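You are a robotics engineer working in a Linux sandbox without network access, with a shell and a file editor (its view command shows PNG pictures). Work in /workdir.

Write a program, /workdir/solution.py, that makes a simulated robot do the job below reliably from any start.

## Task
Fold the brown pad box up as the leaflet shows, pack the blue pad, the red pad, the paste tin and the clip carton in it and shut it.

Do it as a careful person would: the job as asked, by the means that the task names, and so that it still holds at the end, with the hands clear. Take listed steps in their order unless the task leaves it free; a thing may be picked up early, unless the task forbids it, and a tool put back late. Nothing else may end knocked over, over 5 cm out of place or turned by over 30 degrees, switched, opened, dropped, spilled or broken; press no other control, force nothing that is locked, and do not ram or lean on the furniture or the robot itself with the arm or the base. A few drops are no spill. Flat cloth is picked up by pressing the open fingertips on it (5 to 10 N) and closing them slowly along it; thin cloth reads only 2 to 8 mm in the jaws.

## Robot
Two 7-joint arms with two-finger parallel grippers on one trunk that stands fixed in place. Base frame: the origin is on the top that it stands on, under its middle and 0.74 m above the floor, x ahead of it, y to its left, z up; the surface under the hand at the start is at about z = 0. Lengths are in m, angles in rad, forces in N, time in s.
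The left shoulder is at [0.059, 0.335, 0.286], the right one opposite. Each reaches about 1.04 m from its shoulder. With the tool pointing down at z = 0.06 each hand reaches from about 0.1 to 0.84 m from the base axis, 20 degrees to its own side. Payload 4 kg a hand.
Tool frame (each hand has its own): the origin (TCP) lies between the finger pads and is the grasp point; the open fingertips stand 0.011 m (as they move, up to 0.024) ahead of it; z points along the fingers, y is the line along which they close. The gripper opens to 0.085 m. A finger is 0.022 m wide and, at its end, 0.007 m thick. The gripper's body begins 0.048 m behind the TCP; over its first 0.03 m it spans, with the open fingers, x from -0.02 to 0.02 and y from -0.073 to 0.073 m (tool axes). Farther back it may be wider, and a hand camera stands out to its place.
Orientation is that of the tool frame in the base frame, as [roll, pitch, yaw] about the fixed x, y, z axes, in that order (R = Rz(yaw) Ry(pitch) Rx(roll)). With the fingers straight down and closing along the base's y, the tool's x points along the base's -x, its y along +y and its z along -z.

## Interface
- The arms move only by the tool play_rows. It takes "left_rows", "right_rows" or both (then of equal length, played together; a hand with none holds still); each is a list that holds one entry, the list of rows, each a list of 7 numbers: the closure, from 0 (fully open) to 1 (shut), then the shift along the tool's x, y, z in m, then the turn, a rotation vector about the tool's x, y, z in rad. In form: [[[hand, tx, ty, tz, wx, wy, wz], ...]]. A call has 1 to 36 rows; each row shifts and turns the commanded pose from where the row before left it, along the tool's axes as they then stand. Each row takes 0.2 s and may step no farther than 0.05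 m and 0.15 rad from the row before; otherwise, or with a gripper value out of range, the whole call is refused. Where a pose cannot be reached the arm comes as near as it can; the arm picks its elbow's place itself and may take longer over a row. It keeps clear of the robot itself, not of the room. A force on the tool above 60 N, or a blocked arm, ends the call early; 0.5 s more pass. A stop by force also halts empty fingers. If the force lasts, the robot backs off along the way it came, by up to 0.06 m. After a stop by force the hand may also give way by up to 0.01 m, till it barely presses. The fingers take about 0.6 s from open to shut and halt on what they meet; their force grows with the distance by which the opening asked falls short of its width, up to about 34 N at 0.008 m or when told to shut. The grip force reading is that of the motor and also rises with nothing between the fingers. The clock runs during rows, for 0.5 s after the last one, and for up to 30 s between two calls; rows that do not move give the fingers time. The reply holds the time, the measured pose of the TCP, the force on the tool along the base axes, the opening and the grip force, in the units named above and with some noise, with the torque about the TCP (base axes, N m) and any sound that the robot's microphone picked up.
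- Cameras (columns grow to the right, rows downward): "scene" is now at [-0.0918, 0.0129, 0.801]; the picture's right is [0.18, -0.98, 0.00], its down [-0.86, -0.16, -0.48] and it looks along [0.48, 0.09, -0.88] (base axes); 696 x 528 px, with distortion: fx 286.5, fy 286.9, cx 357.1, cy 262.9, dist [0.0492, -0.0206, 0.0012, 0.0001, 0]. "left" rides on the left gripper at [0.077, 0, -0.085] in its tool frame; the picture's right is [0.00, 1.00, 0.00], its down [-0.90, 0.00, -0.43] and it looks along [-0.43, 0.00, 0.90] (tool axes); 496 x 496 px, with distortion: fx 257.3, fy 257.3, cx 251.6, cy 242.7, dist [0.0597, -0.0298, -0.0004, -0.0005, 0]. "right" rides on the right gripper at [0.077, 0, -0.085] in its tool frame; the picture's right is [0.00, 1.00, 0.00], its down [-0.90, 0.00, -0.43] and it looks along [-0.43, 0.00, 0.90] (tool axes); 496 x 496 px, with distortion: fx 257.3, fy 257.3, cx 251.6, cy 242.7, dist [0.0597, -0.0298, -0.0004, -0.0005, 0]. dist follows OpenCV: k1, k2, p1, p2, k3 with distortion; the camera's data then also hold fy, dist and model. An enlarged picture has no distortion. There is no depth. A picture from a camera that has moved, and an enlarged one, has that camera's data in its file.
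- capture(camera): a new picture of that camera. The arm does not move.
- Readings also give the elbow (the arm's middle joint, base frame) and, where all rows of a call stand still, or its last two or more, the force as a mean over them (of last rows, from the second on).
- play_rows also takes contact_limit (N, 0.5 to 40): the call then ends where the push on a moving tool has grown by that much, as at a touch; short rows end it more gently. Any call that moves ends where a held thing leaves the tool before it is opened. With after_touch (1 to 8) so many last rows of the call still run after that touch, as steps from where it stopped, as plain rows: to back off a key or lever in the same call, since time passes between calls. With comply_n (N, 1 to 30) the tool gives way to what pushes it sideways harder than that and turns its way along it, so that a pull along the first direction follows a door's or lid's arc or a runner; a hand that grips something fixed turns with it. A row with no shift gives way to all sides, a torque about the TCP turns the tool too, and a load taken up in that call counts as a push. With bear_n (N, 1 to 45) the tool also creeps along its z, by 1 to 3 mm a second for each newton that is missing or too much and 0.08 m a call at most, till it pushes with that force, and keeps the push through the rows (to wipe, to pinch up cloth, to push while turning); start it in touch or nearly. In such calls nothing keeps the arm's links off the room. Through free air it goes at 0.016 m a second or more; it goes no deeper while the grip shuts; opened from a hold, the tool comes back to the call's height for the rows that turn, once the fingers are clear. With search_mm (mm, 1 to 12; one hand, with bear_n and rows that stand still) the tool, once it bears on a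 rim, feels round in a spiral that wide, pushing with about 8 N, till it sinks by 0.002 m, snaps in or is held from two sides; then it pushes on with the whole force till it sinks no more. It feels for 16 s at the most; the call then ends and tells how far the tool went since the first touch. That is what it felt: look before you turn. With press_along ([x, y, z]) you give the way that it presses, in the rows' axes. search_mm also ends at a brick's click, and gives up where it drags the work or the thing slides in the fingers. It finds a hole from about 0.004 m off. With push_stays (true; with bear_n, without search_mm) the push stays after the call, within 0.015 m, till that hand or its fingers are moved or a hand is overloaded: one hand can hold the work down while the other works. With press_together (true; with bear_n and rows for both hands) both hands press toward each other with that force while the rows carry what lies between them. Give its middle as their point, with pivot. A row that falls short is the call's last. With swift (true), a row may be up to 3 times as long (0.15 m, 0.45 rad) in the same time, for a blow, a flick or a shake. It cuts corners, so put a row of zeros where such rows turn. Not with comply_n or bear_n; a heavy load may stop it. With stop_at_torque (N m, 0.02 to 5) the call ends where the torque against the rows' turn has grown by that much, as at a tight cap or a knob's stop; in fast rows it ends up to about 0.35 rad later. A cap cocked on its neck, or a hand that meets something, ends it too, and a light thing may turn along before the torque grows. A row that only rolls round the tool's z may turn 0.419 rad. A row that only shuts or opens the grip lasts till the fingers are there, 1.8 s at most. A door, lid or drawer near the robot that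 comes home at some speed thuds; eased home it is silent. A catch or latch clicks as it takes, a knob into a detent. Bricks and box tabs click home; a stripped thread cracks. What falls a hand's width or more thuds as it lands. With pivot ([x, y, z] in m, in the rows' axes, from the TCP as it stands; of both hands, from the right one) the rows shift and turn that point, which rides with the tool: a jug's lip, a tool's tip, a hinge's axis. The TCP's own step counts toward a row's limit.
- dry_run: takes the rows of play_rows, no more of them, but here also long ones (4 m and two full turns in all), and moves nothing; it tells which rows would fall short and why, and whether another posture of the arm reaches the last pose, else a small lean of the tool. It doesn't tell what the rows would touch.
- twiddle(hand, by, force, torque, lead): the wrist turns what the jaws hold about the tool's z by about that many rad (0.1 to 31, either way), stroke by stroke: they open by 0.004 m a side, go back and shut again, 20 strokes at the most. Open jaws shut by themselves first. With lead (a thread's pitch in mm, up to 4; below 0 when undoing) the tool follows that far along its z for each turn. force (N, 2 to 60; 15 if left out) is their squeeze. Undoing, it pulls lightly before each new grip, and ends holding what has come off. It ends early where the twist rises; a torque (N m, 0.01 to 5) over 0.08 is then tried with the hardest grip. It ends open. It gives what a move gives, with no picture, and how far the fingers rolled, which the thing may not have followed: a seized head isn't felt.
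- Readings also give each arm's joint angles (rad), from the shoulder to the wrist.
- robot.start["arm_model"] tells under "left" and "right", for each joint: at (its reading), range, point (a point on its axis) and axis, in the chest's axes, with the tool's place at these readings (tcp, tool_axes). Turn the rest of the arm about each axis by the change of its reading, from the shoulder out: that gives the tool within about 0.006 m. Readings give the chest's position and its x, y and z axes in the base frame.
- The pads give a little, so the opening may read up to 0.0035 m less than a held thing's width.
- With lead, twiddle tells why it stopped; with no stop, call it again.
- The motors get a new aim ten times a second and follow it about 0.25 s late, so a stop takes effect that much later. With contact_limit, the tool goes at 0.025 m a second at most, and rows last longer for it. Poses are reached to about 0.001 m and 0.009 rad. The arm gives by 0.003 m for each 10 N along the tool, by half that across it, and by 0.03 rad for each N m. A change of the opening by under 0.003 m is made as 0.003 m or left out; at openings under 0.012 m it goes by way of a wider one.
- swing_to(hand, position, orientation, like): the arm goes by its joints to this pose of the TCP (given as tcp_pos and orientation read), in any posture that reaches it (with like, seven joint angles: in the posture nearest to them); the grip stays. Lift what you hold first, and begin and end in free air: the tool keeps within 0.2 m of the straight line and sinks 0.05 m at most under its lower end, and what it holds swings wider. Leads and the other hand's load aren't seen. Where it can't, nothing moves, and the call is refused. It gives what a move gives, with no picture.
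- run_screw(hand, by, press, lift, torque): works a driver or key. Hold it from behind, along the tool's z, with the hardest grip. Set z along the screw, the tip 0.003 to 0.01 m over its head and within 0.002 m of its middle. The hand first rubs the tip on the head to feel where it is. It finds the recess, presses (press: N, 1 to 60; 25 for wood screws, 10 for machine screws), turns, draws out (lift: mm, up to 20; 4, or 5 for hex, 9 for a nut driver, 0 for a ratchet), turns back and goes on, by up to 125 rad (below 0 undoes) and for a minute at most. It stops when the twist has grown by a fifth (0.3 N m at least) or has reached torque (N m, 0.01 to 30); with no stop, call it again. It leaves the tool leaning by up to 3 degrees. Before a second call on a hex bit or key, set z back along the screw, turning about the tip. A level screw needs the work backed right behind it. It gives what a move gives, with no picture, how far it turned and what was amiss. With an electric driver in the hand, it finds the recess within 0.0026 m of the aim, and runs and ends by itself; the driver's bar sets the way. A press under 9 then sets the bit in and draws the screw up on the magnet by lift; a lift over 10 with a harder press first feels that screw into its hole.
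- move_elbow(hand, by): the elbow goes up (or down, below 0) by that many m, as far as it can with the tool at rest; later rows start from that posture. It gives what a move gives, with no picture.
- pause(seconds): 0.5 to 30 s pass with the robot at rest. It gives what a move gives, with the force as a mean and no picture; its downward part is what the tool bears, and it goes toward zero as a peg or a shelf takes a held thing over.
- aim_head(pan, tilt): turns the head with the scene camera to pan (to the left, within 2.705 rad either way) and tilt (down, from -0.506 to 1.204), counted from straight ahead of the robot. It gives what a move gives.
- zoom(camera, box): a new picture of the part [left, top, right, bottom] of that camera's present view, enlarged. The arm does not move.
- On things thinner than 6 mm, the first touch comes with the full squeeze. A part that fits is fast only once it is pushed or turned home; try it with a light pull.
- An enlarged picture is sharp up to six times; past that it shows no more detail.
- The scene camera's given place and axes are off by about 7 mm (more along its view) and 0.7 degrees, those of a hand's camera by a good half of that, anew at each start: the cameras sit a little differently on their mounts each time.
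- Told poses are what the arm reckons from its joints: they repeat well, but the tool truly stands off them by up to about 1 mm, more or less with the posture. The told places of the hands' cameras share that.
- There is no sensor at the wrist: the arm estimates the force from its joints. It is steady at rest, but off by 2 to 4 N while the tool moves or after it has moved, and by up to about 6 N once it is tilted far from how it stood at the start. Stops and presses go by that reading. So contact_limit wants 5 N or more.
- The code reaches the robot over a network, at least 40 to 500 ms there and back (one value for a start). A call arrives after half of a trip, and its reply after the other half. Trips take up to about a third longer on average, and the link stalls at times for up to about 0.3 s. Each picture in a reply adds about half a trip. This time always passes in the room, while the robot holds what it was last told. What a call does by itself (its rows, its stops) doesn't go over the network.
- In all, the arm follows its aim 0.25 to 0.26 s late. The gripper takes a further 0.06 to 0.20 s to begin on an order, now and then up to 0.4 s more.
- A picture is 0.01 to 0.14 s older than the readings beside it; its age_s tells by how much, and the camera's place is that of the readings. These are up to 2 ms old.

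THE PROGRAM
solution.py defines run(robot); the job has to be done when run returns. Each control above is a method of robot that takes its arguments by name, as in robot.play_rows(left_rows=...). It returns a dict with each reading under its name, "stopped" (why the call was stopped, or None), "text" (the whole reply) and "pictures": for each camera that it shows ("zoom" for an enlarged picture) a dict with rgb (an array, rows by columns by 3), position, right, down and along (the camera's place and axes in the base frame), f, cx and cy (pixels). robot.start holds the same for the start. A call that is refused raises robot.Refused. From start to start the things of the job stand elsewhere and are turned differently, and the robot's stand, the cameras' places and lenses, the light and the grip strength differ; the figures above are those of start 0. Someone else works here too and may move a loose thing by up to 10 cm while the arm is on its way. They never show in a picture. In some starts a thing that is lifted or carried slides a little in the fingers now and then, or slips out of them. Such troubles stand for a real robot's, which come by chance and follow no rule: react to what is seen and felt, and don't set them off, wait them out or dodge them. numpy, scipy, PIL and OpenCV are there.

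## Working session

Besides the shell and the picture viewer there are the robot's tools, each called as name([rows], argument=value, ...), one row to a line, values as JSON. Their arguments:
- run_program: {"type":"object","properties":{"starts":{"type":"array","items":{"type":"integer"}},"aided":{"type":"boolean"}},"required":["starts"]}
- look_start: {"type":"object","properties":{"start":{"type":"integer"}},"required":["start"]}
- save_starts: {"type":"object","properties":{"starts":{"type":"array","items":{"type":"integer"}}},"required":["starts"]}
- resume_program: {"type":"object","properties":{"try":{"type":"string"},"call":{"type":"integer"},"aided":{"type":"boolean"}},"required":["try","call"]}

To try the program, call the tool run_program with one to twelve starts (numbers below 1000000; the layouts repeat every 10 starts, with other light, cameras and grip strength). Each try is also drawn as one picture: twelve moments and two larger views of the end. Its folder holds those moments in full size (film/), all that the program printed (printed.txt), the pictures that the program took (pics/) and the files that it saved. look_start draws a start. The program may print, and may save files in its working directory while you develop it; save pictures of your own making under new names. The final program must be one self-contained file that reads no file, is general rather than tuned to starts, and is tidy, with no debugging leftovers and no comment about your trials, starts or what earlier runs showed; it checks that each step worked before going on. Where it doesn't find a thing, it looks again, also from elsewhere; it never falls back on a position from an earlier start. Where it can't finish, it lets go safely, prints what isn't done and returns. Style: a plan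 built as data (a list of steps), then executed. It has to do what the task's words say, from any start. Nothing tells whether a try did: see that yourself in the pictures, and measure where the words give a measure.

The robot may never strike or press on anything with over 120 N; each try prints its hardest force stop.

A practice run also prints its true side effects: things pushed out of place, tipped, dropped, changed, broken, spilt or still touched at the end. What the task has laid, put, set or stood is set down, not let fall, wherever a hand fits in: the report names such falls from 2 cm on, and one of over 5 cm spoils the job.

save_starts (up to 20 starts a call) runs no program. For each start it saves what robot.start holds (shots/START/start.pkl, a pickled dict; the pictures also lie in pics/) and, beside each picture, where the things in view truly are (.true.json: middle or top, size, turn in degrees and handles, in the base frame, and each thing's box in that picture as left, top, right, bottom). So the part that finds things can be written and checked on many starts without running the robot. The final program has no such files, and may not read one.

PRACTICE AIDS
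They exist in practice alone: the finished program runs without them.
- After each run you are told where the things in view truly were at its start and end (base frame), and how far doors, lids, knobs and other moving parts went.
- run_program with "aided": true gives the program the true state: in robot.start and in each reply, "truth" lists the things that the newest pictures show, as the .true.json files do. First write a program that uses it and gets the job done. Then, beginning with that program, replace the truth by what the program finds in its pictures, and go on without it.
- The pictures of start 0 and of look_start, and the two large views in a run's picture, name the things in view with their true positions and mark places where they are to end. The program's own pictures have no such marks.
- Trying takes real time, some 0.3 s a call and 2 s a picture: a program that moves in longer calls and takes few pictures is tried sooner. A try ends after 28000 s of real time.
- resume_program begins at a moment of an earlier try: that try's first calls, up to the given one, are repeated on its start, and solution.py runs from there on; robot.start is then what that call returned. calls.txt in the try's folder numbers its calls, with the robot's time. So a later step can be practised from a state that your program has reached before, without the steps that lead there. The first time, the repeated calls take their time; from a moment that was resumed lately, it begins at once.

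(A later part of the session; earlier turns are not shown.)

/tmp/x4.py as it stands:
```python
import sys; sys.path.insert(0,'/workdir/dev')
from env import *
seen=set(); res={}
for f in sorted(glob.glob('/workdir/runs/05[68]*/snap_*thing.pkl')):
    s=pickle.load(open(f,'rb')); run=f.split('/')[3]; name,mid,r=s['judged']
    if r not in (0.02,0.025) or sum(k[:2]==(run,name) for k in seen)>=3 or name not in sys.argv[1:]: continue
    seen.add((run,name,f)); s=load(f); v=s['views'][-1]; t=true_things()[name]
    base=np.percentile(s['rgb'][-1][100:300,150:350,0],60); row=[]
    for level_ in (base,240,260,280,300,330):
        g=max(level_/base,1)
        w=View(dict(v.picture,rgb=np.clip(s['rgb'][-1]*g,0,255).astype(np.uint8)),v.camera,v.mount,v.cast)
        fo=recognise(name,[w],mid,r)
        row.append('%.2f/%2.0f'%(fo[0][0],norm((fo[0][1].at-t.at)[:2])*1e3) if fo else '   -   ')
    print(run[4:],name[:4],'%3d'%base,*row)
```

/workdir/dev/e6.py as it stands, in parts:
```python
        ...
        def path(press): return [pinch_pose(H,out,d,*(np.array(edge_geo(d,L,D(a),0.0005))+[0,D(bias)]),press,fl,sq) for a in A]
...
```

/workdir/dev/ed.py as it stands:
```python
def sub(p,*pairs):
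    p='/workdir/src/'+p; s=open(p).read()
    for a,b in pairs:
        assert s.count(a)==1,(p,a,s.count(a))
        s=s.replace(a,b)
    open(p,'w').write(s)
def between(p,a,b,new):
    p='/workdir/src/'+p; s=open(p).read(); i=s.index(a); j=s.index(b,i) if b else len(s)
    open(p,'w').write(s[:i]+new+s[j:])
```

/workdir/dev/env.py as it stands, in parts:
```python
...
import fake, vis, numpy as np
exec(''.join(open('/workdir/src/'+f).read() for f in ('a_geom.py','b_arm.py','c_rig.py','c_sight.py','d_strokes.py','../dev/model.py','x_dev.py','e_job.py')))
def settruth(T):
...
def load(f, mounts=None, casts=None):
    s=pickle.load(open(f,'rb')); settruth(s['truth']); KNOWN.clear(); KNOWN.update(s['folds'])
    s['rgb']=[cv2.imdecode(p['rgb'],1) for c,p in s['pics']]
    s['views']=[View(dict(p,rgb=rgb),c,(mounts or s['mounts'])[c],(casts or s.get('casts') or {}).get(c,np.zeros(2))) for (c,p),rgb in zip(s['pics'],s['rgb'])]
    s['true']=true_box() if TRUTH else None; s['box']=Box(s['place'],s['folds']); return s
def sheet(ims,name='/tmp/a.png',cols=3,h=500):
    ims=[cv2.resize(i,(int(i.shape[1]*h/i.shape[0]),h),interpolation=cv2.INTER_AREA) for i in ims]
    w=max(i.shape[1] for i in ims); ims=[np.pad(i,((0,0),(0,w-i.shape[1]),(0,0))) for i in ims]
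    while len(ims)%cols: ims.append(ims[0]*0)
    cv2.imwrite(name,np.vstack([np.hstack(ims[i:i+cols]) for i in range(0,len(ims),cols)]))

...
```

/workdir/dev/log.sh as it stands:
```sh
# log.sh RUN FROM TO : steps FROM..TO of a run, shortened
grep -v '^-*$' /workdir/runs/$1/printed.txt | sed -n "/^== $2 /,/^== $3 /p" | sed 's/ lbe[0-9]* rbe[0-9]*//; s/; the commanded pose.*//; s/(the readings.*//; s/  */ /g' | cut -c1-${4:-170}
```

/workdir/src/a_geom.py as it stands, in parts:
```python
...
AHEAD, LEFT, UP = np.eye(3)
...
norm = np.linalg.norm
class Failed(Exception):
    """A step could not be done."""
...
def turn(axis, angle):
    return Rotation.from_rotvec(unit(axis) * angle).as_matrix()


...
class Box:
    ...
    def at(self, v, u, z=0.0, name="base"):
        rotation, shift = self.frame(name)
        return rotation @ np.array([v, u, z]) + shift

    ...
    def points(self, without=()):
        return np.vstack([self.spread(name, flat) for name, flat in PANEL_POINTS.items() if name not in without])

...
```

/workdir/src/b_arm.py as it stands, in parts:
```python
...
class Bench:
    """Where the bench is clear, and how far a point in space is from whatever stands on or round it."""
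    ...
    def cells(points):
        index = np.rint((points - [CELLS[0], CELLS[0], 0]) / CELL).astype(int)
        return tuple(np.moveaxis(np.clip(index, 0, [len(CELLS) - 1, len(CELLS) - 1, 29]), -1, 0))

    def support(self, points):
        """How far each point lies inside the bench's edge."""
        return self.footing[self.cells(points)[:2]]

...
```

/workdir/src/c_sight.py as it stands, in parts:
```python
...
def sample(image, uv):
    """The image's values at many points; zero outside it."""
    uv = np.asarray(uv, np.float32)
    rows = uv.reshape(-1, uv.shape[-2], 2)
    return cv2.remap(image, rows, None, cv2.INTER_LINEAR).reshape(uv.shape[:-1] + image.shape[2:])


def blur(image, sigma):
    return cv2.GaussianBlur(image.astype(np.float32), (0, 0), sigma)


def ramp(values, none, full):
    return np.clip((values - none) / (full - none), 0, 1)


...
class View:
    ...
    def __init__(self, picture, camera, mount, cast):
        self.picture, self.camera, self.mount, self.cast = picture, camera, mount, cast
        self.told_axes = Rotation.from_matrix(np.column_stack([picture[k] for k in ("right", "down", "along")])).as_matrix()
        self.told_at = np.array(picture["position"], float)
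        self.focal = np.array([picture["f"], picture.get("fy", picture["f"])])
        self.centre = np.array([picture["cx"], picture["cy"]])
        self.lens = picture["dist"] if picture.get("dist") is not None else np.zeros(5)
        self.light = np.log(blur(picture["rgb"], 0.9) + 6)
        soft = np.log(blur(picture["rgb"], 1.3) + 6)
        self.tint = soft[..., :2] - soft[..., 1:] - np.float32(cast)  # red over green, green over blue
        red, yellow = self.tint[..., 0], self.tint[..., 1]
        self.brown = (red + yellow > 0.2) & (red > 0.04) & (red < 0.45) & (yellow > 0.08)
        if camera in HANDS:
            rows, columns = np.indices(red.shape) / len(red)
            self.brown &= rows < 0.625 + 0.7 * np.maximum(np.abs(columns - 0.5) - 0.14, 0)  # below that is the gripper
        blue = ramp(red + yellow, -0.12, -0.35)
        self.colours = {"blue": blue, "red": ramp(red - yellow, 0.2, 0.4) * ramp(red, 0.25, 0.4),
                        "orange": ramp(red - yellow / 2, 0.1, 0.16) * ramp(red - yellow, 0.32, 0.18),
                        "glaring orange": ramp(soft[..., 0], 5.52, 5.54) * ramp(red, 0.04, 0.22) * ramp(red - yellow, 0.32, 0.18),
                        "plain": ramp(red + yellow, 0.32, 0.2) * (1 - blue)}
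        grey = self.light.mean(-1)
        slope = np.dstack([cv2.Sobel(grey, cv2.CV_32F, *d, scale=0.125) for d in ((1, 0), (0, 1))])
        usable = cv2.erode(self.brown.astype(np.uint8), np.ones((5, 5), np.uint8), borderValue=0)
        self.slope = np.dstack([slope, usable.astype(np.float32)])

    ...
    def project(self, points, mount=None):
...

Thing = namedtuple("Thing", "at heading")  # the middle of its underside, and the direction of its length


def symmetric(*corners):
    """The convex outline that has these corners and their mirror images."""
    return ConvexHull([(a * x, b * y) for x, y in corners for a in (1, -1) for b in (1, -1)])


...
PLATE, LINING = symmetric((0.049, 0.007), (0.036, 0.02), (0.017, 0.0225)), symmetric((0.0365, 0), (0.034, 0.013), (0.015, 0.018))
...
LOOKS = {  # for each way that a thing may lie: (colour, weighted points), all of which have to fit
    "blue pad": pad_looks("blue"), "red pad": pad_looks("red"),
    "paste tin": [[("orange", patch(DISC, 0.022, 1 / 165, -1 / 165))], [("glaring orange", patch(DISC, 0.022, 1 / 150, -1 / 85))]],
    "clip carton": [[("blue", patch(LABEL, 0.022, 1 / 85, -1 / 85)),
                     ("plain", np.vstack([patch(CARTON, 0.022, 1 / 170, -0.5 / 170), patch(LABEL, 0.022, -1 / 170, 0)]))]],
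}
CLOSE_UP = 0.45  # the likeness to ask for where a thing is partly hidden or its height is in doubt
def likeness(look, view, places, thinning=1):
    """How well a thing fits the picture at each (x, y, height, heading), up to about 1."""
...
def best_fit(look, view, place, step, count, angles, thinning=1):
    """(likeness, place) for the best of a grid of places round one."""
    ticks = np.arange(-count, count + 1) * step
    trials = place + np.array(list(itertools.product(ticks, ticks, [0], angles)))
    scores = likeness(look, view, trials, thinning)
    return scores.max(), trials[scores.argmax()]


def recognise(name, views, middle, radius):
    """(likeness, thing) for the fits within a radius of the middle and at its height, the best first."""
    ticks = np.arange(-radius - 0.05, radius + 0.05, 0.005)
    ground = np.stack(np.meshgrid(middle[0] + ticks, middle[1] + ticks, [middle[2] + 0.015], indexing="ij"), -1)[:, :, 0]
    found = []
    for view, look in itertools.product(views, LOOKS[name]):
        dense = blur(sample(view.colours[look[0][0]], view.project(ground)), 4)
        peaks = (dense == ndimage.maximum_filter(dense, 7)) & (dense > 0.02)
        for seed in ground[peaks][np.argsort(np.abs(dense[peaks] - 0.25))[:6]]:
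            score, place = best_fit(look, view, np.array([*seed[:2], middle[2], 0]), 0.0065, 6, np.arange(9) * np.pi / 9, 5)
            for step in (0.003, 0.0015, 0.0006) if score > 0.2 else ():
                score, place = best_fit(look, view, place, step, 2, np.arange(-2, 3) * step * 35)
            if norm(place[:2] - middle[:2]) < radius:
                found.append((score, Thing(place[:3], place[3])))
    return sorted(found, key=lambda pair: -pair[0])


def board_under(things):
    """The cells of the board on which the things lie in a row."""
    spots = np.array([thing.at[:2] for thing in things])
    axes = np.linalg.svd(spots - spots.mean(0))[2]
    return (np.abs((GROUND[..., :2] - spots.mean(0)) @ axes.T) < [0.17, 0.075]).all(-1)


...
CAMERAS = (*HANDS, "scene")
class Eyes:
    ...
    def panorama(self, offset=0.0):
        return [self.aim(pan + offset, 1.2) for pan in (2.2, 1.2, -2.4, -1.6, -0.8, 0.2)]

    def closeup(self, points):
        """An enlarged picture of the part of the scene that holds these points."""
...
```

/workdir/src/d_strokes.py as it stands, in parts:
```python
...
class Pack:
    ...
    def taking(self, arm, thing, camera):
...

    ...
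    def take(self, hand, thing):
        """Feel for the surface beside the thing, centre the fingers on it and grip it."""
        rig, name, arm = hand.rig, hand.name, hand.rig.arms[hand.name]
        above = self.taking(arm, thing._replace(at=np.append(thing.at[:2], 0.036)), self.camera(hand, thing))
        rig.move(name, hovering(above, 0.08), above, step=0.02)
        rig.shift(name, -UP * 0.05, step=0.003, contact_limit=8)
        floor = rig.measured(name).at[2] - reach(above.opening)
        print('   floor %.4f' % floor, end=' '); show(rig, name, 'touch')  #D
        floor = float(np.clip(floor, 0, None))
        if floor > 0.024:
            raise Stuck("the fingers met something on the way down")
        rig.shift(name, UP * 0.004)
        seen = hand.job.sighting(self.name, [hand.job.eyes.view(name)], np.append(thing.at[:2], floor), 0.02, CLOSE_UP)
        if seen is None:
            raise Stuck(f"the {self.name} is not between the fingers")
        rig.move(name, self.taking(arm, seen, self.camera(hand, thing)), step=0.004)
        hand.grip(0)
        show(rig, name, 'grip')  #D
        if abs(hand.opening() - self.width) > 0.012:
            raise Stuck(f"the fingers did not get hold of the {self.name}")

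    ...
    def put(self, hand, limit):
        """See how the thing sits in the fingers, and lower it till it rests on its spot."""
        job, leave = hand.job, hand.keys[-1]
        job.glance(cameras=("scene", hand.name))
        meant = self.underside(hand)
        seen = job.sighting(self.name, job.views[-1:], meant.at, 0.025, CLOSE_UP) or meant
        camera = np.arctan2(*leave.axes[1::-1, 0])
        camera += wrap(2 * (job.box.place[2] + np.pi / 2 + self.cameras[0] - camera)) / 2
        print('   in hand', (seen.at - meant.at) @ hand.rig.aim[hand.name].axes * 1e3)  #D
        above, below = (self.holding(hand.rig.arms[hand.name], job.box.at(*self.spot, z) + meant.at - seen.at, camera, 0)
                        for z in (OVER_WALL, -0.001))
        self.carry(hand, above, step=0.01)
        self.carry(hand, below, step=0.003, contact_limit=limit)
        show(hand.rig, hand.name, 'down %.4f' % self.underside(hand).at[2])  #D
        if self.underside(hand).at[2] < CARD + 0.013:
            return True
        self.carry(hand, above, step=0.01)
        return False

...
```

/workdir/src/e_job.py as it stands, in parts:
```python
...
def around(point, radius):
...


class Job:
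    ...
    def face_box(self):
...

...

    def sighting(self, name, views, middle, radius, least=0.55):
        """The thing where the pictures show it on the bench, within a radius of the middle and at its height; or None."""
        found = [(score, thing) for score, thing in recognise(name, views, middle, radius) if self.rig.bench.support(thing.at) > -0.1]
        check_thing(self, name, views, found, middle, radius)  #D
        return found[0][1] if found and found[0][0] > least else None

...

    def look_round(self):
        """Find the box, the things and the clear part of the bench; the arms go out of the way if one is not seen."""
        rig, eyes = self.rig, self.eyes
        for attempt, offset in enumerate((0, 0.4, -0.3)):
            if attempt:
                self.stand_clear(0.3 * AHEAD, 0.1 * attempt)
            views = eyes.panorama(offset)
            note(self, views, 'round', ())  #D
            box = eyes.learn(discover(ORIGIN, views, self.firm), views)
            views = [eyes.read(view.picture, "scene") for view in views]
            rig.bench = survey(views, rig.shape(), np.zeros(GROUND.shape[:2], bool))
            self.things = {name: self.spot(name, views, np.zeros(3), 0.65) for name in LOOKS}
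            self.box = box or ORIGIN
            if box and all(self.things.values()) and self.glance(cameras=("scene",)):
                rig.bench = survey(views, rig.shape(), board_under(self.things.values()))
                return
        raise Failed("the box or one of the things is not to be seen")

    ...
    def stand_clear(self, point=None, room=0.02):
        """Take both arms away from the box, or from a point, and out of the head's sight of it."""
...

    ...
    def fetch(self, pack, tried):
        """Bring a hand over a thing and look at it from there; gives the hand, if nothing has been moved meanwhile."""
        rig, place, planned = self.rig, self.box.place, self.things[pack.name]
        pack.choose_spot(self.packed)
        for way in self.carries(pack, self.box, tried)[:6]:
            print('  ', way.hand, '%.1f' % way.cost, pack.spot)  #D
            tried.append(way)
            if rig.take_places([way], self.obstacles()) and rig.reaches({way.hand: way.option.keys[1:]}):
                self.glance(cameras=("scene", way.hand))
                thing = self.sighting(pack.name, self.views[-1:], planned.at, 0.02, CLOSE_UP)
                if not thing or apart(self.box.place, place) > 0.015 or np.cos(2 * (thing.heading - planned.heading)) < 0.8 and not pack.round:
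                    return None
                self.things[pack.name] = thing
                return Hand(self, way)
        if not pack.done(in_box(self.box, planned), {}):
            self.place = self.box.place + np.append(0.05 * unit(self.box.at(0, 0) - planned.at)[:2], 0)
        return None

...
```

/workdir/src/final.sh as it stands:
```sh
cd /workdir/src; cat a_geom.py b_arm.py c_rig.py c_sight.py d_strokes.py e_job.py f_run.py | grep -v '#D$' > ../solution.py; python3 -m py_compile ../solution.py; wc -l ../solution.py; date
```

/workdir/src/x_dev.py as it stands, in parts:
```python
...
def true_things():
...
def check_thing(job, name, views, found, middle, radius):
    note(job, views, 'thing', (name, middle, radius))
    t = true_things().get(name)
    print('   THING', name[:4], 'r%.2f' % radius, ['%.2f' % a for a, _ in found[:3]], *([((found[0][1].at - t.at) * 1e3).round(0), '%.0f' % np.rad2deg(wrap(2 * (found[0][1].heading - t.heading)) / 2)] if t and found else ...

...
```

```bash
cd /workdir/dev; python3 - <<'EOF'
from ed import *
sub('c_sight.py',
('''                        "glaring orange": ramp(soft[..., 0], 5.52, 5.54) * ramp(red, 0.04, 0.22) * ramp(red - yellow, 0.32, 0.18),
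''','''                        "glaring orange": glare * ramp(red - palest, 0.04, 0.1) * ramp(red - yellow, 0.32, 0.18),
'''),
('''        blue = ramp(red + yellow, -0.12, -0.35)
''','''        blue = ramp(red + yellow, -0.12, -0.35)
        glare = (soft[..., 0] > 5.53) & (yellow > 0.12)  # red is overexposed there, so tints can only be compared
        palest = float(np.percentile(red[glare], 25)) if glare.any() else 0.0
'''))
EOF
cd ..; OMP_NUM_THREADS=1 python3 /tmp/x4.py "paste tin" | awk 'NR%3!=0 || /start33/'; OMP_NUM_THREADS=1 python3 /tmp/x4.py "blue pad" "red pad" "clip carton" | grep "start3[356]\|start2[057]" | awk 'NR%3!=0'
```

```text
start20 past 160 0.91/ 1 0.91/ 1 0.91/ 1 0.67/ 2 0.23/ 5 0.75/ 1
start20 past 132 0.91/ 2 0.75/ 5 0.76/ 1 0.35/ 9 0.20/ 9 0.13/12
start21 past 192 0.93/ 1 0.92/ 1 0.92/ 1 0.63/ 1 0.65/ 1 0.79/ 1
start21 past 159 0.91/ 1 0.91/ 1 0.91/ 3 0.92/ 2 0.89/ 3 0.81/ 1
start22 past 216 0.95/ 2 0.95/ 2 0.85/ 3 0.77/ 1 0.41/ 6 0.11/ 7
start22 past 177 0.92/ 3 0.92/ 3 0.92/ 4 0.91/ 4 0.83/ 4 0.67/ 2
start25 past 220 0.70/ 2 0.68/ 2 0.83/ 3    -    0.58/ 2 0.57/ 3
start25 past 204 0.91/ 2 0.92/ 4 0.92/ 4 0.79/ 4 0.78/ 4 0.78/ 2
start27 past 231 0.82/ 3 0.84/ 3 0.89/ 1 0.57/ 2 0.64/ 3 0.46/12
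start27 past 211 0.91/ 5 0.91/ 4 0.91/ 5 0.75/ 2 0.84/ 2 0.68/ 6
start29 past 173 0.93/ 3 0.93/ 3 0.66/ 4 0.55/ 1 0.64/ 1 0.60/ 7
start29 past 137 0.91/ 3 0.92/ 4 0.80/ 1 0.90/ 3 0.89/ 3 0.66/ 5
start33 past 255 0.65/ 2 0.65/ 2 0.65/ 1 0.43/ 7    -    0.33/13
start33 past 255 0.56/ 1 0.56/ 1 0.56/ 7 0.22/12 0.24/11 0.17/ 8
start33 past 254 0.66/ 1 0.66/ 1 0.49/24 0.41/25 0.60/ 6 0.26/12
start34 past 174 0.93/ 1 0.93/ 1 0.77/ 1 0.31/ 5 0.64/ 5 0.72/ 6
start34 past 136 0.90/ 1 0.94/ 1 0.82/ 2 0.71/ 2 0.76/ 2 0.79/ 1
start35 past 227 0.95/ 3 0.95/ 3 0.61/ 3 0.63/ 1 0.82/ 1 0.64/ 2
start35 past 183 0.91/ 4 0.94/ 4 0.91/ 5 0.83/ 3 0.86/ 2 0.79/ 4
start36 past 250 0.90/ 3 0.90/ 3 0.86/ 1 0.20/ 6 0.13/ 7 0.57/ 1
start36 past 201 0.91/ 3 0.91/ 3 0.85/ 5 0.72/ 5 0.66/ 1 0.60/ 3
start38 past 236 0.95/ 1 0.95/ 1 0.58/ 2 0.57/ 2 0.66/ 2 0.79/ 2
start38 past 158 0.93/ 2 0.94/ 3 0.86/ 3 0.85/ 1 0.88/ 1 0.82/ 2
start47 past 253 0.87/ 2 0.87/ 2 0.87/ 2 0.72/ 2 0.62/ 2 0.55/ 7
start47 past 236 0.90/ 4 0.90/ 4 0.90/ 4 0.91/ 4 0.79/ 1 0.83/ 0
start20 blue 201 0.68/ 1 0.68/ 1 0.68/ 1 0.69/ 1 0.69/ 1 0.70/ 1
start20 blue 197 0.58/ 0 0.57/ 0 0.57/ 0 0.57/ 0 0.57/ 0 0.57/ 0
start20 red  152 0.69/ 1 0.69/ 1 0.68/ 1 0.68/ 1 0.68/ 1 0.69/ 1
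start20 red  121 0.63/ 1 0.61/ 1 0.61/ 1 0.61/ 2 0.61/ 2 0.62/ 1
start20 clip 150 0.88/ 1 0.88/ 1 0.88/ 1 0.88/ 1 0.87/ 1 0.86/ 1
start20 clip 152 0.87/ 0 0.88/ 0 0.88/ 0 0.88/ 0 0.87/ 0 0.87/ 0
start25 blue 199 0.68/ 2 0.67/ 2 0.68/ 2 0.68/ 2 0.69/ 2 0.69/ 2
start25 blue 194 0.60/ 2 0.59/ 2 0.58/ 2 0.58/ 2 0.58/ 2 0.58/ 2
start25 red  225 0.68/ 1 0.68/ 1 0.68/ 1 0.67/ 1 0.67/ 1 0.64/ 0
start25 red  202 0.62/ 1 0.61/ 1 0.61/ 1 0.60/ 1 0.60/ 1 0.56/ 5
start25 clip 239 0.89/ 1 0.89/ 1 0.87/ 1 0.85/ 1 0.82/ 1 0.74/ 1
start25 clip 167 0.79/ 0 0.81/ 0 0.81/ 0 0.80/ 0 0.80/ 1 0.75/ 1
start27 blue 168 0.68/ 1 0.68/ 1 0.68/ 1 0.68/ 1 0.68/ 1 0.66/ 1
start27 blue 192 0.50/14 0.50/14 0.50/14 0.50/14 0.50/14 0.53/13
start27 red  218 0.69/ 1 0.69/ 1 0.69/ 1 0.69/ 1 0.68/ 1 0.67/ 1
start27 red  179 0.63/ 1 0.62/ 2 0.62/ 1 0.62/ 1 0.61/ 1 0.60/ 1
start27 clip 215 0.94/ 1 0.92/ 1 0.90/ 1 0.88/ 1 0.86/ 1 0.79/ 1
start27 clip 179 0.85/ 2 0.85/ 2 0.85/ 2 0.86/ 2 0.86/ 2 0.84/ 2
start33 blue 245 0.72/ 0 0.72/ 0 0.72/ 0 0.72/ 0 0.72/ 0 0.70/ 0
start33 blue 250 0.64/ 1 0.64/ 1 0.63/ 1 0.63/ 1 0.63/ 1 0.62/ 1
start33 red  254 0.68/ 1 0.68/ 1 0.68/ 2 0.68/ 2 0.66/ 2 0.59/ 2
start33 red  252 0.64/ 2 0.64/ 2 0.64/ 2 0.63/ 2 0.62/ 2 0.59/ 2
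start35 blue 219 0.62/ 2 0.62/ 2 0.63/ 2 0.63/ 2 0.55/ 7 0.56/ 7
start35 blue 202 0.58/ 5 0.57/ 5 0.56/ 5 0.56/ 7 0.56/ 7 0.57/ 7
start35 red  243 0.64/ 2 0.64/ 2 0.64/ 2 0.64/ 2 0.63/ 2 0.64/ 2
start35 red  203 0.57/ 4 0.57/ 4 0.56/ 4 0.56/ 2 0.56/ 2 0.56/ 3
start35 clip 191 0.90/ 0 0.84/ 1 0.80/ 1 0.75/ 0 0.68/ 0 0.57/ 1
start35 clip 133 0.81/ 1 0.76/ 1 0.72/ 1 0.69/ 1 0.67/ 1 0.63/ 1
start36 blue 187 0.68/ 1 0.68/ 1 0.69/ 1 0.69/ 1 0.68/ 1 0.66/ 1
start36 blue 201 0.60/ 2 0.60/ 2 0.60/ 2 0.59/ 2 0.59/ 1 0.59/ 1
start36 red  224 0.70/ 2 0.70/ 2 0.70/ 2 0.70/ 2 0.69/ 2 0.69/ 2
start36 red  198 0.61/ 0 0.61/ 0 0.61/ 0 0.60/ 0 0.60/ 0 0.60/ 0
start36 clip 206 0.91/ 1 0.88/ 1 0.88/ 1 0.87/ 1 0.87/ 1 0.81/ 1
start36 clip 170 0.88/ 1 0.89/ 1 0.90/ 1 0.90/ 1 0.87/ 1 0.83/ 1
```

```bash
cd /workdir/dev; python3 - <<'EOF'
from ed import *
sub('c_sight.py',
('''        palest = float(np.percentile(red[glare], 25)) if glare.any() else 0.0
''','''        palest = min(float(np.percentile(np.append(red[glare], 1), 25)), 0.13)
'''))
EOF
cd ..; OMP_NUM_THREADS=1 python3 /tmp/x4.py "paste tin" | awk 'NR%3==1 || /start33/'; sh dev/log.sh 056_start27 13 14;  sh dev/log.sh 058_start35 13 14
```

```text
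start20 past 160 0.91/ 1 0.91/ 1 0.91/ 1 0.67/ 2 0.23/ 5 0.75/ 1
start21 past 192 0.93/ 1 0.92/ 1 0.92/ 1 0.63/ 1 0.65/ 1 0.79/ 1
start22 past 216 0.95/ 2 0.95/ 2 0.85/ 3 0.77/ 1 0.41/ 6 0.11/ 7
start25 past 220 0.70/ 2 0.68/ 2 0.83/ 3    -    0.58/ 2 0.57/ 3
start27 past 231 0.82/ 3 0.84/ 3 0.89/ 1 0.57/ 2 0.64/ 3 0.46/12
start29 past 173 0.93/ 3 0.93/ 3 0.66/ 4 0.55/ 1 0.64/ 1 0.60/ 7
start33 past 255 0.65/ 2 0.65/ 2 0.65/ 1 0.43/ 7    -    0.33/13
start33 past 255 0.56/ 1 0.56/ 1 0.56/ 7 0.22/12 0.24/11 0.17/ 8
start33 past 254 0.66/ 1 0.66/ 1 0.49/24 0.41/25 0.60/ 6 0.26/12
start34 past 174 0.93/ 1 0.93/ 1 0.77/ 1 0.31/ 5 0.64/ 5 0.72/ 6
start35 past 227 0.95/ 3 0.95/ 3 0.61/ 3 0.63/ 1 0.82/ 1 0.64/ 2
start36 past 250 0.90/ 3 0.90/ 3 0.86/ 1 0.20/ 6 0.13/ 7 0.57/ 1
start38 past 236 0.95/ 1 0.95/ 1 0.58/ 2 0.57/ 2 0.66/ 2 0.79/ 2
start47 past 253 0.87/ 2 0.87/ 2 0.87/ 2 0.72/ 2 0.62/ 2 0.55/ 7
== 13 pack the blue pad #666
 THING blue r0.15 [] #669
 THING blue r0.20 ['0.91', '0.86', '0.31'] [ 1. 0. -5.] -2 #674
 THING blue r0.03 ['0.91', '0.88', '0.87'] [-2. 4. 0.] -2 #675
slide [-0.146 -0.258 5.755] -> [-0.175 -0.225 6.283] [('right', (-0.03, -0.119, 0.03))] 0.3
 perf1803 B27 T46 | lag [0 0 0] F [ 0 -1 -2] w30 | -0.146 -0.257 -30 #682 1251s
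 perf1805 B26 T46 | lag [0 0 0] F [ 0 -2 0] w3 | -0.176 -0.223 0 #684 1255s
 left 1.2 [-0.028 -0.054]
 THING blue r0.02 ['0.68', '0.68', '0.16'] [1. 0. 0.] -1 #699
 STOP stopped in row 13 (left hand): the force on the tool changed by as much as was asked
 floor 0.0116 touch B26 T46 | lag [0 0 0] F [0 0 0] w63 | -0.176 -0.223 0 #701 1291s
 THING blue r0.02 ['0.50'] [-3. 13. -0.] -38 #703
 grip B26 T46 | lag [ 1 -1 7] F [ 1 -2 10] w37 | -0.176 -0.223 0 #705 1296s
 THING blue r0.03 ['0.56'] [4. 4. 6.] 1 #709
 in hand [-2.934 3.169 0. ]
 STOP stopped in row 20 (left hand): the force on the tool changed by as much as was asked
 down 0.0091 B26 T46 | lag [0 0 0] F [-1 0 -1] w37 | -0.176 -0.223 0 #711 1312s
 THING blue r0.15 ['0.70', '0.41', '0.18'] [2. 3. 4.] -1 #719
 THING blue r0.03 ['0.69', '0.43', '0.42'] [ 2. 1. -1.] -1 #720
 packed [-0.031 -0.059 0.002] -270
== 14 pack the red pad #720
== 13 pack the blue pad #832
 THING blue r0.15 ['0.81', '0.26'] [ 1. -3. -5.] 0 #835
 THING blue r0.03 ['0.82', '0.82', '0.82'] [-4. -4. 0.] 1 #836
 left 2.0 [-0.028 -0.054]
 swing off like by 0.18 [-2.286 -0.049 0.49 2.192 0.613 0.63 0.41 ] [-2.464 -0.037 0.319 2.184 0.594 0.627 0.431]
 THING blue r0.02 ['0.62', '0.62', '0.15'] [-0. -2. 0.] -2 #845
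 STOP stopped in row 13 (left hand): the force on the tool changed by as much as was asked
 floor 0.0123 touch B24 T43 | lag [0 0 0] F [ 2 -1 3] w61 | -0.145 -0.262 -31 #847 1412s
 THING blue r0.02 ['0.58'] [-4. -3. 0.] 5 #849
 grip B24 T43 | lag [-1 0 -1] F [0 1 1] w45 | -0.145 -0.262 -31 #851 1416s
 THING blue r0.03 ['0.60'] [-2. -2. -0.] -0 #855
 in hand [-2.656 0.441 0. ]
 down 0.0023 B24 T43 | lag [-1 -1 3] F [3 0 4] w45 | -0.145 -0.262 -31 #857 1432s
 SEE 0.71 err [-1.3 -1.6 0.1] moved 0.001 #862
 THING blue r0.15 ['0.75', '0.61', '0.22'] [0. 1. 4.] -3 #865
 THING blue r0.03 ['0.79', '0.77', '0.62'] [ 0. 0. -1.] -4 #866
 packed [-0.029 -0.051 0.002] -273
== 14 pack the red pad #866
```

```bash
cd /workdir; cat > /tmp/x5.py <<'EOF'
import sys; sys.path.insert(0,'/workdir/dev')
from env import *
ims=[]
for f in ('056_start27/snap_0699_thing','056_start27/snap_0703_thing','058_start35/snap_0849_thing'):
    s=load('/workdir/runs/'+f+'.pkl'); v=s['views'][-1]; name,mid,r=s['judged']; t=true_things()[name]
    im=s['rgb'][-1][:,:,::-1].copy()
    fo=recognise(name,[v],mid,r)
    for th,c in ((t,(0,255,0)),(fo[0][1],(0,0,255))):
        P=np.column_stack([PLATE.points[PLATE.vertices],np.full(len(PLATE.vertices),0.005)])@turn(UP,th.heading).T+th.at
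        cv2.polylines(im,[np.int32(v.project(P))],True,c,1)
        print(f,[likeness(l,v,np.array([[*th.at,th.heading]])).round(2) for l in LOOKS[name]])
    ims+=[im,np.uint8(np.dstack([v.colours['blue'],v.colours['plain'],0*v.colours['blue']])*255)]
sheet(ims[::2]+ims[1::2],cols=3,h=400)
EOF
OMP_NUM_THREADS=1 python3 /tmp/x5.py
```

```text
056_start27/snap_0699_thing [array([0.64]), array([0.15])]
056_start27/snap_0699_thing [array([0.68]), array([0.16])]
056_start27/snap_0703_thing [array([0.57]), array([0.07])]
056_start27/snap_0703_thing [array([0.5]), array([0.08])]
058_start35/snap_0849_thing [array([0.53]), array([0.06])]
058_start35/snap_0849_thing [array([0.58]), array([0.11])]
```

View /tmp/a.png

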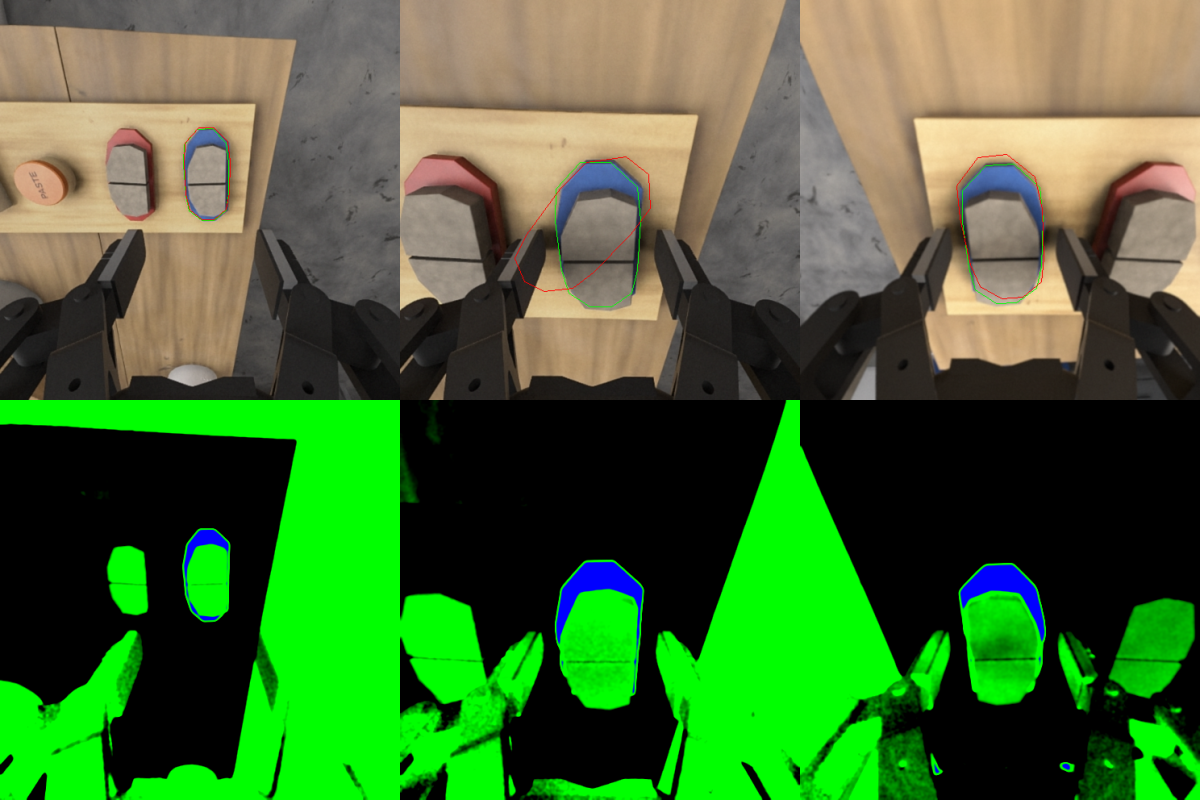

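```bash
cd /workdir/dev; python3 - <<'EOF'
from ed import *
between('c_sight.py','def recognise(','def board_under(','''def recognise(name, views, expected, radius):
    """(likeness, thing) for the fits within a radius of the expected place and at its height, the best first."""
    x, y, z = expected.at
    ticks = np.arange(-radius - 0.05, radius + 0.05, 0.005)
    ground = np.stack(np.meshgrid(x + ticks, y + ticks, [z + 0.015], indexing="ij"), -1)[:, :, 0]
    found = []
    for view, look in itertools.product(views, LOOKS[name]):
        dense = blur(sample(view.colours[look[0][0]], view.project(ground)), 4)
        peaks = (dense == ndimage.maximum_filter(dense, 7)) & (dense > 0.02)
        rough = [best_fit(look, view, np.array([*seed[:2], z, 0]), 0.0065, 6, np.arange(9) * np.pi / 9, 5)
                 for seed in ground[peaks][np.argsort(np.abs(dense[peaks] - 0.25))[:6]]]
        for score, place in rough + [best_fit(look, view, np.array([x, y, z, expected.heading]), 0.003, 3, [0])]:
            for step in (0.003, 0.0015, 0.0006) if score > 0.2 else ():
                score, place = best_fit(look, view, place, step, 2, np.arange(-2, 3) * step * 35)
            if norm(place[:2] - [x, y]) < radius:
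                found.append((score, Thing(place[:3], place[3])))
    return sorted(found, key=lambda pair: -pair[0])


''')
sub('c_sight.py',
('''Thing = namedtuple("Thing", "at heading")  # the middle of its underside, and the direction of its length
''','''Thing = namedtuple("Thing", "at heading")  # the middle of its underside, and the direction of its length
ANYWHERE = Thing(np.zeros(3), 0.0)


def at_height(thing, z):
    return thing._replace(at=np.append(thing.at[:2], z))
'''))
between('e_job.py','    def sighting(','    def look_round(','''    def sighting(self, name, views, expected, radius, least=0.55):
        """The thing where the pictures show it on the bench, within a radius of the expected place and at its height; or None."""
        found = [(score, thing) for score, thing in recognise(name, views, expected, radius) if self.rig.bench.support(thing.at) > -0.1]
        check_thing(self, name, views, found, expected, radius)  #D
        return found[0][1] if found and found[0][0] > least else None

    def spot(self, name, views, expected=ANYWHERE, radius=0.65):
        """The same for a thing that may lie on the board or lower."""
        thing = self.sighting(name, views, at_height(expected, 0.007), radius, CLOSE_UP)
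        if thing is None:
            return None
        floor = 0.012 if self.rig.bench.board[Bench.cells(thing.at)[:2]] or not self.rig.bench.board.any() else 0.002
        return self.sighting(name, views + [self.eyes.closeup(around(thing.at, 0.07))], at_height(thing, floor), 0.03)

    def seek(self, name):
        """Find a thing: near where it was, then with the arms out of the way, then anywhere on the bench."""
        last = self.things[name]
        for attempt in range(4):
            if attempt:
                self.stand_clear(last.at, 0.06 * attempt)
            if attempt > 1:
                thing = self.spot(name, self.eyes.panorama(0.4 * (attempt - 2)))
                self.face_box()
            else:
                thing = self.spot(name, self.eyes.look(around(last.at, 0.13), CAMERAS), last, 0.15 + 0.05 * attempt)
            if thing:
                self.things[name] = thing
                return
        raise Failed(f"the {name} is not to be seen")

''')
sub('e_job.py',
("self.spot(name, views, np.zeros(3), 0.65) for name","self.spot(name, views) for name"),
("self.views[-1:], planned.at, 0.02, CLOSE_UP)","self.views[-1:], planned, 0.02, CLOSE_UP)"))
sub('d_strokes.py',
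("self.taking(arm, thing._replace(at=np.append(thing.at[:2], 0.036)), self.camera","self.taking(arm, at_height(thing, 0.036), self.camera"),
("np.append(thing.at[:2], floor), 0.02, CLOSE_UP)","at_height(thing, floor), 0.02, CLOSE_UP)"),
("job.views[-1:], meant.at, 0.025","job.views[-1:], meant, 0.025"))
sub('x_dev.py',("(name, middle, radius))","(name, middle.at, radius, middle.heading))"))
EOF
cd ..; sh dev/log.sh 058_start38 0 99 | awk '/^== /{k=$2} /STOP/ && !/as was asked|held thing/{print k, NR, $0}'; sh dev/log.sh 058_start47 17 99 200
```

```text
0 5  STOP stopped in row 8 (left hand): the force on the tool passed its limit at 60 N 
== 17 shut the lid #929
 THING blue r0.15 ['0.76', '0.73', '0.41'] [1. 0. 4.] -0 #932
 THING blue r0.03 ['0.75', '0.75', '0.73'] [ 1. 1. -1.] -1 #933
 packed [-0.026 -0.053 0.002] -271
 THING red r0.15 ['0.88', '0.88', '0.68'] [1. 1. 4.] -1 #936
 THING red r0.03 ['0.89', '0.89', '0.88'] [ 1. 0. -1.] -0 #937
 packed [-0.028 0.054 0.002] -270
 THING past r0.15 ['0.91', '0.87', '0.50'] [0. 1. 4.] 71 #940
 THING past r0.03 ['0.92', '0.90', '0.82'] [ 0. 0. -1.] -55 #941
 packed [0.023 0.054 0.002] -358
 THING clip r0.15 ['0.87', '0.51', '0.38'] [-1. -0. 4.] 0 #944
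 THING clip r0.03 ['0.90', '0.51'] [ 1. -1. -1.] 0 #945
 packed [ 0.028 -0.036 0.002] -270
 costs ['1.9', '2.0', '2.0']
 right z[ 0. 0. -1.] x[-1. 0. 0.] 0 c0.8 left z[-0.5 -0.22 -0.84] x[ 0. 1. -0.3] 0 c0.8
 sett1673 B20 T45 | lag [0 1 0] F [1 0 0] w0 | -0.177 -0.225 1 #956 1531s
 work1677 B91 L28 T45 | lag [0 0 1] F [-3 2 2] w0 | -0.178 -0.225 1 #959 1537s
 work1679 B91 L28 T45 | lag [-1 0 0] F [0 1 1] w0 | -0.178 -0.225 1 #960 1538s
 work1680 B91 L60 T45 | lag [0 0 1] F [-1 1 3] w0 | -0.178 -0.225 1 #961 1541s
 SEE 0.73 err [ 2.4 -0. -0. ] moved 0.003 #964
 work1686 B90 L63 T56 | lag [ 0 -1 1] F [ 1 -1 2] w0 | -0.178 -0.225 1 #965 1547s
 work1688 B90 L64 T56 | lag [ 0 -1 1] F [-1 1 0] w0 | -0.178 -0.225 1 #966 1550s
 work1690 B91 L62 T61 | lag [-2 0 1] F [-6 1 0] w0 | -0.176 -0.225 1 #967 1551s
 work1692 B91 L62 T72 | lag [1 0 1] F [3 1 3] w0 | -0.176 -0.225 1 #968 1552s
 work1692 B90 L64 T85 | lag [2 0 2] F [5 1 3] w0 | -0.176 -0.225 1 #969 1553s
 work1692 B89 L66 T99 | lag [4 0 2] F [8 4 4] w0 | -0.176 -0.225 1 #970 1554s
 work1692 B89 L70 T102 | lag [5 0 2] F [8 4 5] w0 | -0.176 -0.225 1 #971 1555s
 work1692 B89 L74 T103 | lag [5 0 1] F [7 3 3] w0 | -0.176 -0.225 1 #972 1556s
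 work1692 B88 L77 T105 | lag [ 4 -1 3] F [7 4 7] w0 | -0.176 -0.225 1 #973 1557s
 work1694 B86 L85 T91 | lag [0 0 1] F [-1 1 3] w0 | -0.180 -0.226 1 #975 1560s
 work1697 B87 L93 T86 | lag [1 0 2] F [0 1 6] w0 | -0.180 -0.226 1 #977 1564s
 work1698 B87 L94 T86 | lag [0 0 0] F [0 1 0] w0 | -0.180 -0.225 1 #978 1565s
 SEE 0.79 err [ 0.2 -1. 0. ] moved 0.004 | [91, 90, 68, 82, 45] 413 | [90, 91, 66, 82, 45] 418 #983
 REST B87 L94 T86 | lag [-1 0 0] F [-1 1 1] w0 | -0.180 -0.225 1 #983 1567s
 AGAIN
 costs ['2.3', '2.3', '2.3']
 right z[ 0. 0. -1.] x[-1. 0. 0.] 0 c1.0 left z[-0.5 -0.22 -0.84] x[ 0. 1. -0.3] 0 c1.0
 sett1673 B87 L94 T86 | lag [1 0 0] F [1 0 1] w0 | -0.180 -0.226 1 #1000 1621s
 work1677 B87 L94 T86 | lag [1 0 1] F [0 1 0] w0 | -0.182 -0.225 2 #1003 1626s
 work1679 B87 L94 T86 | lag [-1 0 0] F [-1 0 1] w0 | -0.182 -0.225 2 #1004 1628s
 work1680 B87 L94 T86 | lag [0 0 0] F [0 1 0] w0 | -0.182 -0.225 2 #1005 1630s
 SEE 0.78 err [-0.4 -0.3 -0.9] moved 0.002 #1008
 work1686 B87 L94 T86 | lag [-1 0 0] F [0 0 1] w0 | -0.182 -0.225 2 #1009 1636s
 work1688 B87 L94 T86 | lag [0 1 0] F [0 1 1] w0 | -0.182 -0.225 2 #1010 1638s
 work1690 B87 L94 T86 | lag [-1 0 1] F [-3 1 -1] w0 | -0.179 -0.225 2 #1011 1640s
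 work1692 B87 L94 T86 | lag [-1 0 1] F [0 0 1] w0 | -0.179 -0.225 2 #1012 1641s
 work1692 B87 L94 T86 | lag [-1 0 0] F [-1 0 1] w0 | -0.179 -0.225 2 #1013 1642s
 work1692 B87 L94 T86 | lag [-1 0 0] F [-1 1 1] w0 | -0.179 -0.225 2 #1014 1643s
 work1692 B87 L94 T86 | lag [-1 1 0] F [-1 0 1] w0 | -0.179 -0.225 2 #1015 1644s
 work1692 B87 L94 T86 | lag [0 0 0] F [0 0 2] w0 | -0.179 -0.225 2 #1016 1645s
 work1692 B87 L94 T86 | lag [-1 0 1] F [-2 0 3] w0 | -0.179 -0.226 2 #1017 1646s
 work1694 B87 L94 T86 | lag [0 0 1] F [-1 1 0] w0 | -0.179 -0.225 2 #1019 1649s
 work1697 B87 L94 T86 | lag [ 0 -1 2] F [0 1 7] w0 | -0.153 -0.224 -1 #1021 1652s
 work1698 B87 L94 T86 | lag [0 0 0] F [ 0 2 -1] w0 | -0.153 -0.224 -1 #1022 1654s
 SEE 0.79 err [-1.1 -0.1 0.4] moved 0.033 | [91, 92, 69, 83, 45] 390 | [90, 92, 87, 82, 45] 386 | [91, 91, 70, 83, 49] 391 | [90, 92, 61, 83, 49] 387 #1027
 REST B87 L94 T86 | lag [0 0 0] F [-1 1 0] w0 | -0.153 -0.224 -1 #1027 1656s
 AGAIN
 costs ['2.0', '2.0', '2.0']
 right z[ 0.17 0. -0.98] x[-1. 0. -0.2] 0 c1.0 left z[-0.5 -0.22 -0.84] x[ 0. 1. -0.3] 0 c1.0
 sett1673 B87 L94 T86 | lag [0 0 0] F [0 1 1] w0 | -0.155 -0.224 -1 #1035 1677s
 work1677 B87 L94 T86 | lag [1 0 0] F [0 1 0] w0 | -0.155 -0.224 -1 #1038 1682s
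 work1679 B87 L94 T86 | lag [ 0 1 -1] F [-1 0 2] w0 | -0.155 -0.224 -1 #1039 1684s
 work1680 B87 L94 T86 | lag [0 0 0] F [0 1 0] w0 | -0.155 -0.224 -1 #1040 1686s
 work1686 B87 L94 T86 | lag [0 1 0] F [-1 1 2] w0 | -0.155 -0.224 -1 #1044 1692s
 work1688 B87 L94 T86 | lag [ 1 0 -1] F [-1 0 -1] w0 | -0.155 -0.224 -1 #1045 1695s
 work1690 B87 L94 T86 | lag [-1 0 0] F [-3 1 0] w0 | -0.152 -0.224 -1 #1046 1696s
 work1692 B87 L94 T86 | lag [1 0 1] F [-1 1 2] w0 | -0.152 -0.224 -1 #1047 1697s
 work1692 B87 L94 T86 | lag [0 0 0] F [-1 1 1] w0 | -0.152 -0.224 -1 #1048 1698s
 work1692 B87 L94 T86 | lag [0 0 0] F [-1 0 1] w0 | -0.152 -0.224 -1 #1049 1699s
 work1692 B87 L94 T86 | lag [0 0 0] F [-2 0 1] w0 | -0.152 -0.224 -1 #1050 1700s
 work1692 B87 L94 T86 | lag [0 0 0] F [-1 -1 1] w0 | -0.152 -0.224 -1 #1051 1701s
 work1692 B87 L94 T86 | lag [ 0 -1 1] F [-1 0 2] w0 | -0.152 -0.224 -1 #1052 1702s
 work1694 B87 L94 T86 | lag [ 0 -1 0] F [-1 2 0] w0 | -0.152 -0.224 -1 #1054 1705s
 work1697 B87 L94 T86 | lag [1 0 2] F [-1 -1 6] w0 | -0.127 -0.223 -3 #1056 1708s
 work1698 B87 L94 T86 | lag [ 0 -1 0] F [-1 2 0] w0 | -0.127 -0.223 -3 #1057 1710s
 SEE 0.79 err [-1.1 -0.3 0.5] moved 0.034 | [91, 92, 69, 83, 49] 414 | [90, 92, 87, 83, 49] 401 | [90, 92, 58, 83, 57] 396 | [90, 92, 58, 83, 61] 399 #1062
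 SEE 0.80 err [-1. -0.1 -0.1] moved 0.001 | [92, 87, 66, 91, 102] 384 | [90, 90, 62, 91, 107] 358 #1071
 REST B87 L94 T86 | lag [0 0 0] F [-1 2 0] w0 | -0.127 -0.223 -3 #1071 1746s
 END F89 R82 I97 B87 L94 T86 lS89 rS89 lfe90 rfe90 lW95 rW95 | lag [ 0 -1 0] F [0 1 1] w0 | -0.127 -0.223 -3 #1074 1746s
```

```bash
cd /workdir; sh dev/log.sh 058_start38 0 1 200; grep -c "no tow" runs/058_start38/printed.txt; grep -A5 "^places" runs/058_start38/printed.txt; sh dev/log.sh 058_start34 17 99 200 | tail -32
```

```text
== 0 fold the left side up #234
 costs ['2.1', '2.2', '2.2']
 right z[-0.46 0.17 -0.87] x[0.1 1. 0.2] -0.04 c1.5 left z[ 0.18 -0.18 -0.97] x[ 0.7 -0.7 0.3] (0.035, -0.035) c0.5
 sett1320 | lag [ 1 0 -1] F [ 1 -2 -2] w0 | -0.221 -0.248 -118 #250 489s
 STOP stopped in row 8 (left hand): the force on the tool passed its limit at 60 N 
 foll1426 | lag [0 0 0] F [-1 0 2] w0 | -0.225 -0.249 -117 #258 498s
 the right hand was stopped
 SEE 0.89 err [0.1 0.5 0.4] moved 0.006 | [0, 0, 0] 374 | [0, 0, 0] 374 | [1, 0, 0] 374 | [1, 1, -4] 372 #263
 REST | lag [0 1 0] F [-2 0 0] w0 | -0.225 -0.249 -117 #263 501s
 AGAIN
 costs ['1.5', '1.5', '1.7']
 left z[ 0.25 0.17 -0.95] x[ 0. -1. -0.2] 0.04 c0.9 right z[-0.18 0.18 -0.97] x[ 0.7 -0.7 -0.3] (-0.04, -0.07) c0.6
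 sett1320 | lag [ 0 0 -1] F [0 0 0] w0 | -0.225 -0.249 -117 #273 527s
 foll1426 | lag [0 9 2] F [2 9 0] w0 | -0.225 -0.249 -117 #278 533s
 foll1426 lS2 | lag [-1 7 -1] F [ 0 8 -4] w0 | -0.226 -0.248 -117 #279 535s
 foll1426 lS4 | lag [-1 10 0] F [-2 11 -2] w0 | -0.226 -0.248 -117 #280 536s
 foll1426 lS15 | lag [-1 10 -1] F [ 2 12 -6] w0 | -0.227 -0.248 -117 #281 537s
 foll1426 lS34 | lag [-1 10 1] F [-3 10 0] w0 | -0.228 -0.247 -117 #282 538s
 foll1426 lS62 | lag [0 6 3] F [-2 4 2] w0 | -0.228 -0.247 -117 #283 540s
 beyond -0.003
 foll1426 lS28 | lag [1 0 0] F [ 0 -1 -3] w0 | -0.228 -0.247 -117 #284 541s
 foll1426 lS136 lfe-2 lbe-2 | lag [0 4 2] F [1 5 0] w0 | -0.228 -0.247 -117 #285 545s
 foll1426 lS85 lfe-26 lbe-26 | lag [ 0 -1 0] F [-1 -2 -4] w0 | -0.228 -0.247 -117 #291 552s
 SEE 0.79 err [-1.6 0.7 0.3] moved 0.004 | [87, -27, -29] 272 | [104, 0, 0] 250 | [86, -27, -26] 279 #296
 REST lS85 lfe-26 lbe-26 | lag [1 0 0] F [ 1 -2 -3] w0 | -0.228 -0.248 -117 #296 555s
== 1 fold the right side up #296
15
places 18.920075403618355 155 31 497s [0.  0.  0.  0.  0.2 0.  0.  0.2 0.  0.  0.  0.  0.4 0.  1.3 0.9 0.8 0. ]
   from 0 [  -0.225   -0.25  -120.009]
   from 4 [  -0.2     -0.275 -105.008]
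   from 10 [ -0.275  -0.2   120.009]
   from 17 [  -0.25    -0.25  -150.011]
slide [ 0.072 -0.135  5.553] -> [-0.225 -0.25   4.189] [('left', (0.0, 0.09)), ('right', (-0.085, -0.138))] 5.2
 work1692 B91 L34 T-6 | lag [0 0 0] F [-1 -1 0] w0 | 0.379 -0.205 -44 #666 1006s
 work1692 B91 L34 T-6 | lag [1 0 0] F [-1 -1 1] w0 | 0.379 -0.205 -44 #667 1007s
 work1694 B91 L45 T-55 | lag [ 0 -2 18] F [-14 1 28] w0 | 0.398 -0.227 -44 #669 1009s
 work1697 B90 L68 T-63 | lag [ 4 -2 13] F [-4 -3 18] w0 | 0.398 -0.227 -44 #671 1012s
 work1698 B85 L72 T-55 | lag [ 0 -2 2] F [-4 -2 4] w0 | 0.398 -0.226 -44 #672 1014s
 SEE 0.71 err [ 1.4 -0.2 -0.2] moved 0.033 | [76, 47, -1, 104, 109] 258 #677
 REST B77 L50 T-18 | lag [0 0 0] F [0 1 0] w0 | 0.398 -0.226 -44 #677 1016s
 AGAIN
 costs ['1.4', '1.5', '1.5']
 left z[ 0.17 0. -0.98] x[-1. 0. -0.2] 0 c0.5 right z[-0.5 0. -0.87] x[-0. -1. 0.] 0 c0.9
 SEE 0.52 err [ 1.2 -0.2 -0.5] moved 0.003 #685
 SEE 0.51 err [ 1.2 0.3 -0.6] moved 0.003 #688
 SEE 0.58 err [-5.3 -2.4 2.7] moved 0.016 #694
 costs ['1.4', '1.5', '1.5']
 left z[ 0.17 0. -0.98] x[-1. 0. -0.2] 0 c0.5 right z[-0.5 0. -0.87] x[-0. -1. 0.] 0 c0.9
 SEE 0.48 err [ 0.7 -1.2 1.1] moved 0.011 #701
 SEE 0.49 err [ 0.7 -1. 1. ] moved 0.012 #704
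 SEE 0.59 err [-5. -4. 3.] moved 0.003 #710
 costs ['1.7', '1.7', '1.7']
 left z[ 0. 0. -1.] x[-1. 0. 0.] 0 c0.5 right z[-0.5 0.22 -0.84] x[0. 1. 0.3] 0 c0.9
 SEE 0.48 err [-7.7 -1.5 0.2] moved 0.014 #723
 SEE 0.47 err [-7.8 -1.7 0.1] moved 0.014 #726
 SEE 0.54 err [-5.6 -4.2 3.1] moved 0.001 #737
 SEE 0.54 err [ -9.8 -3.5 -179.7] moved 0.012 #758
 SEE 0.47 err [-421.4 238.1 131.9] moved 0.007 #778
Traceback (most recent call last):
 File "solution.py", line 2435, in take_up
 self.look()
 ~~~~~~~~~^^
 File "solution.py", line 2196, in look
 raise Failed("the box is not to be seen")
<run_path>.Failed: the box is not to be seen
```

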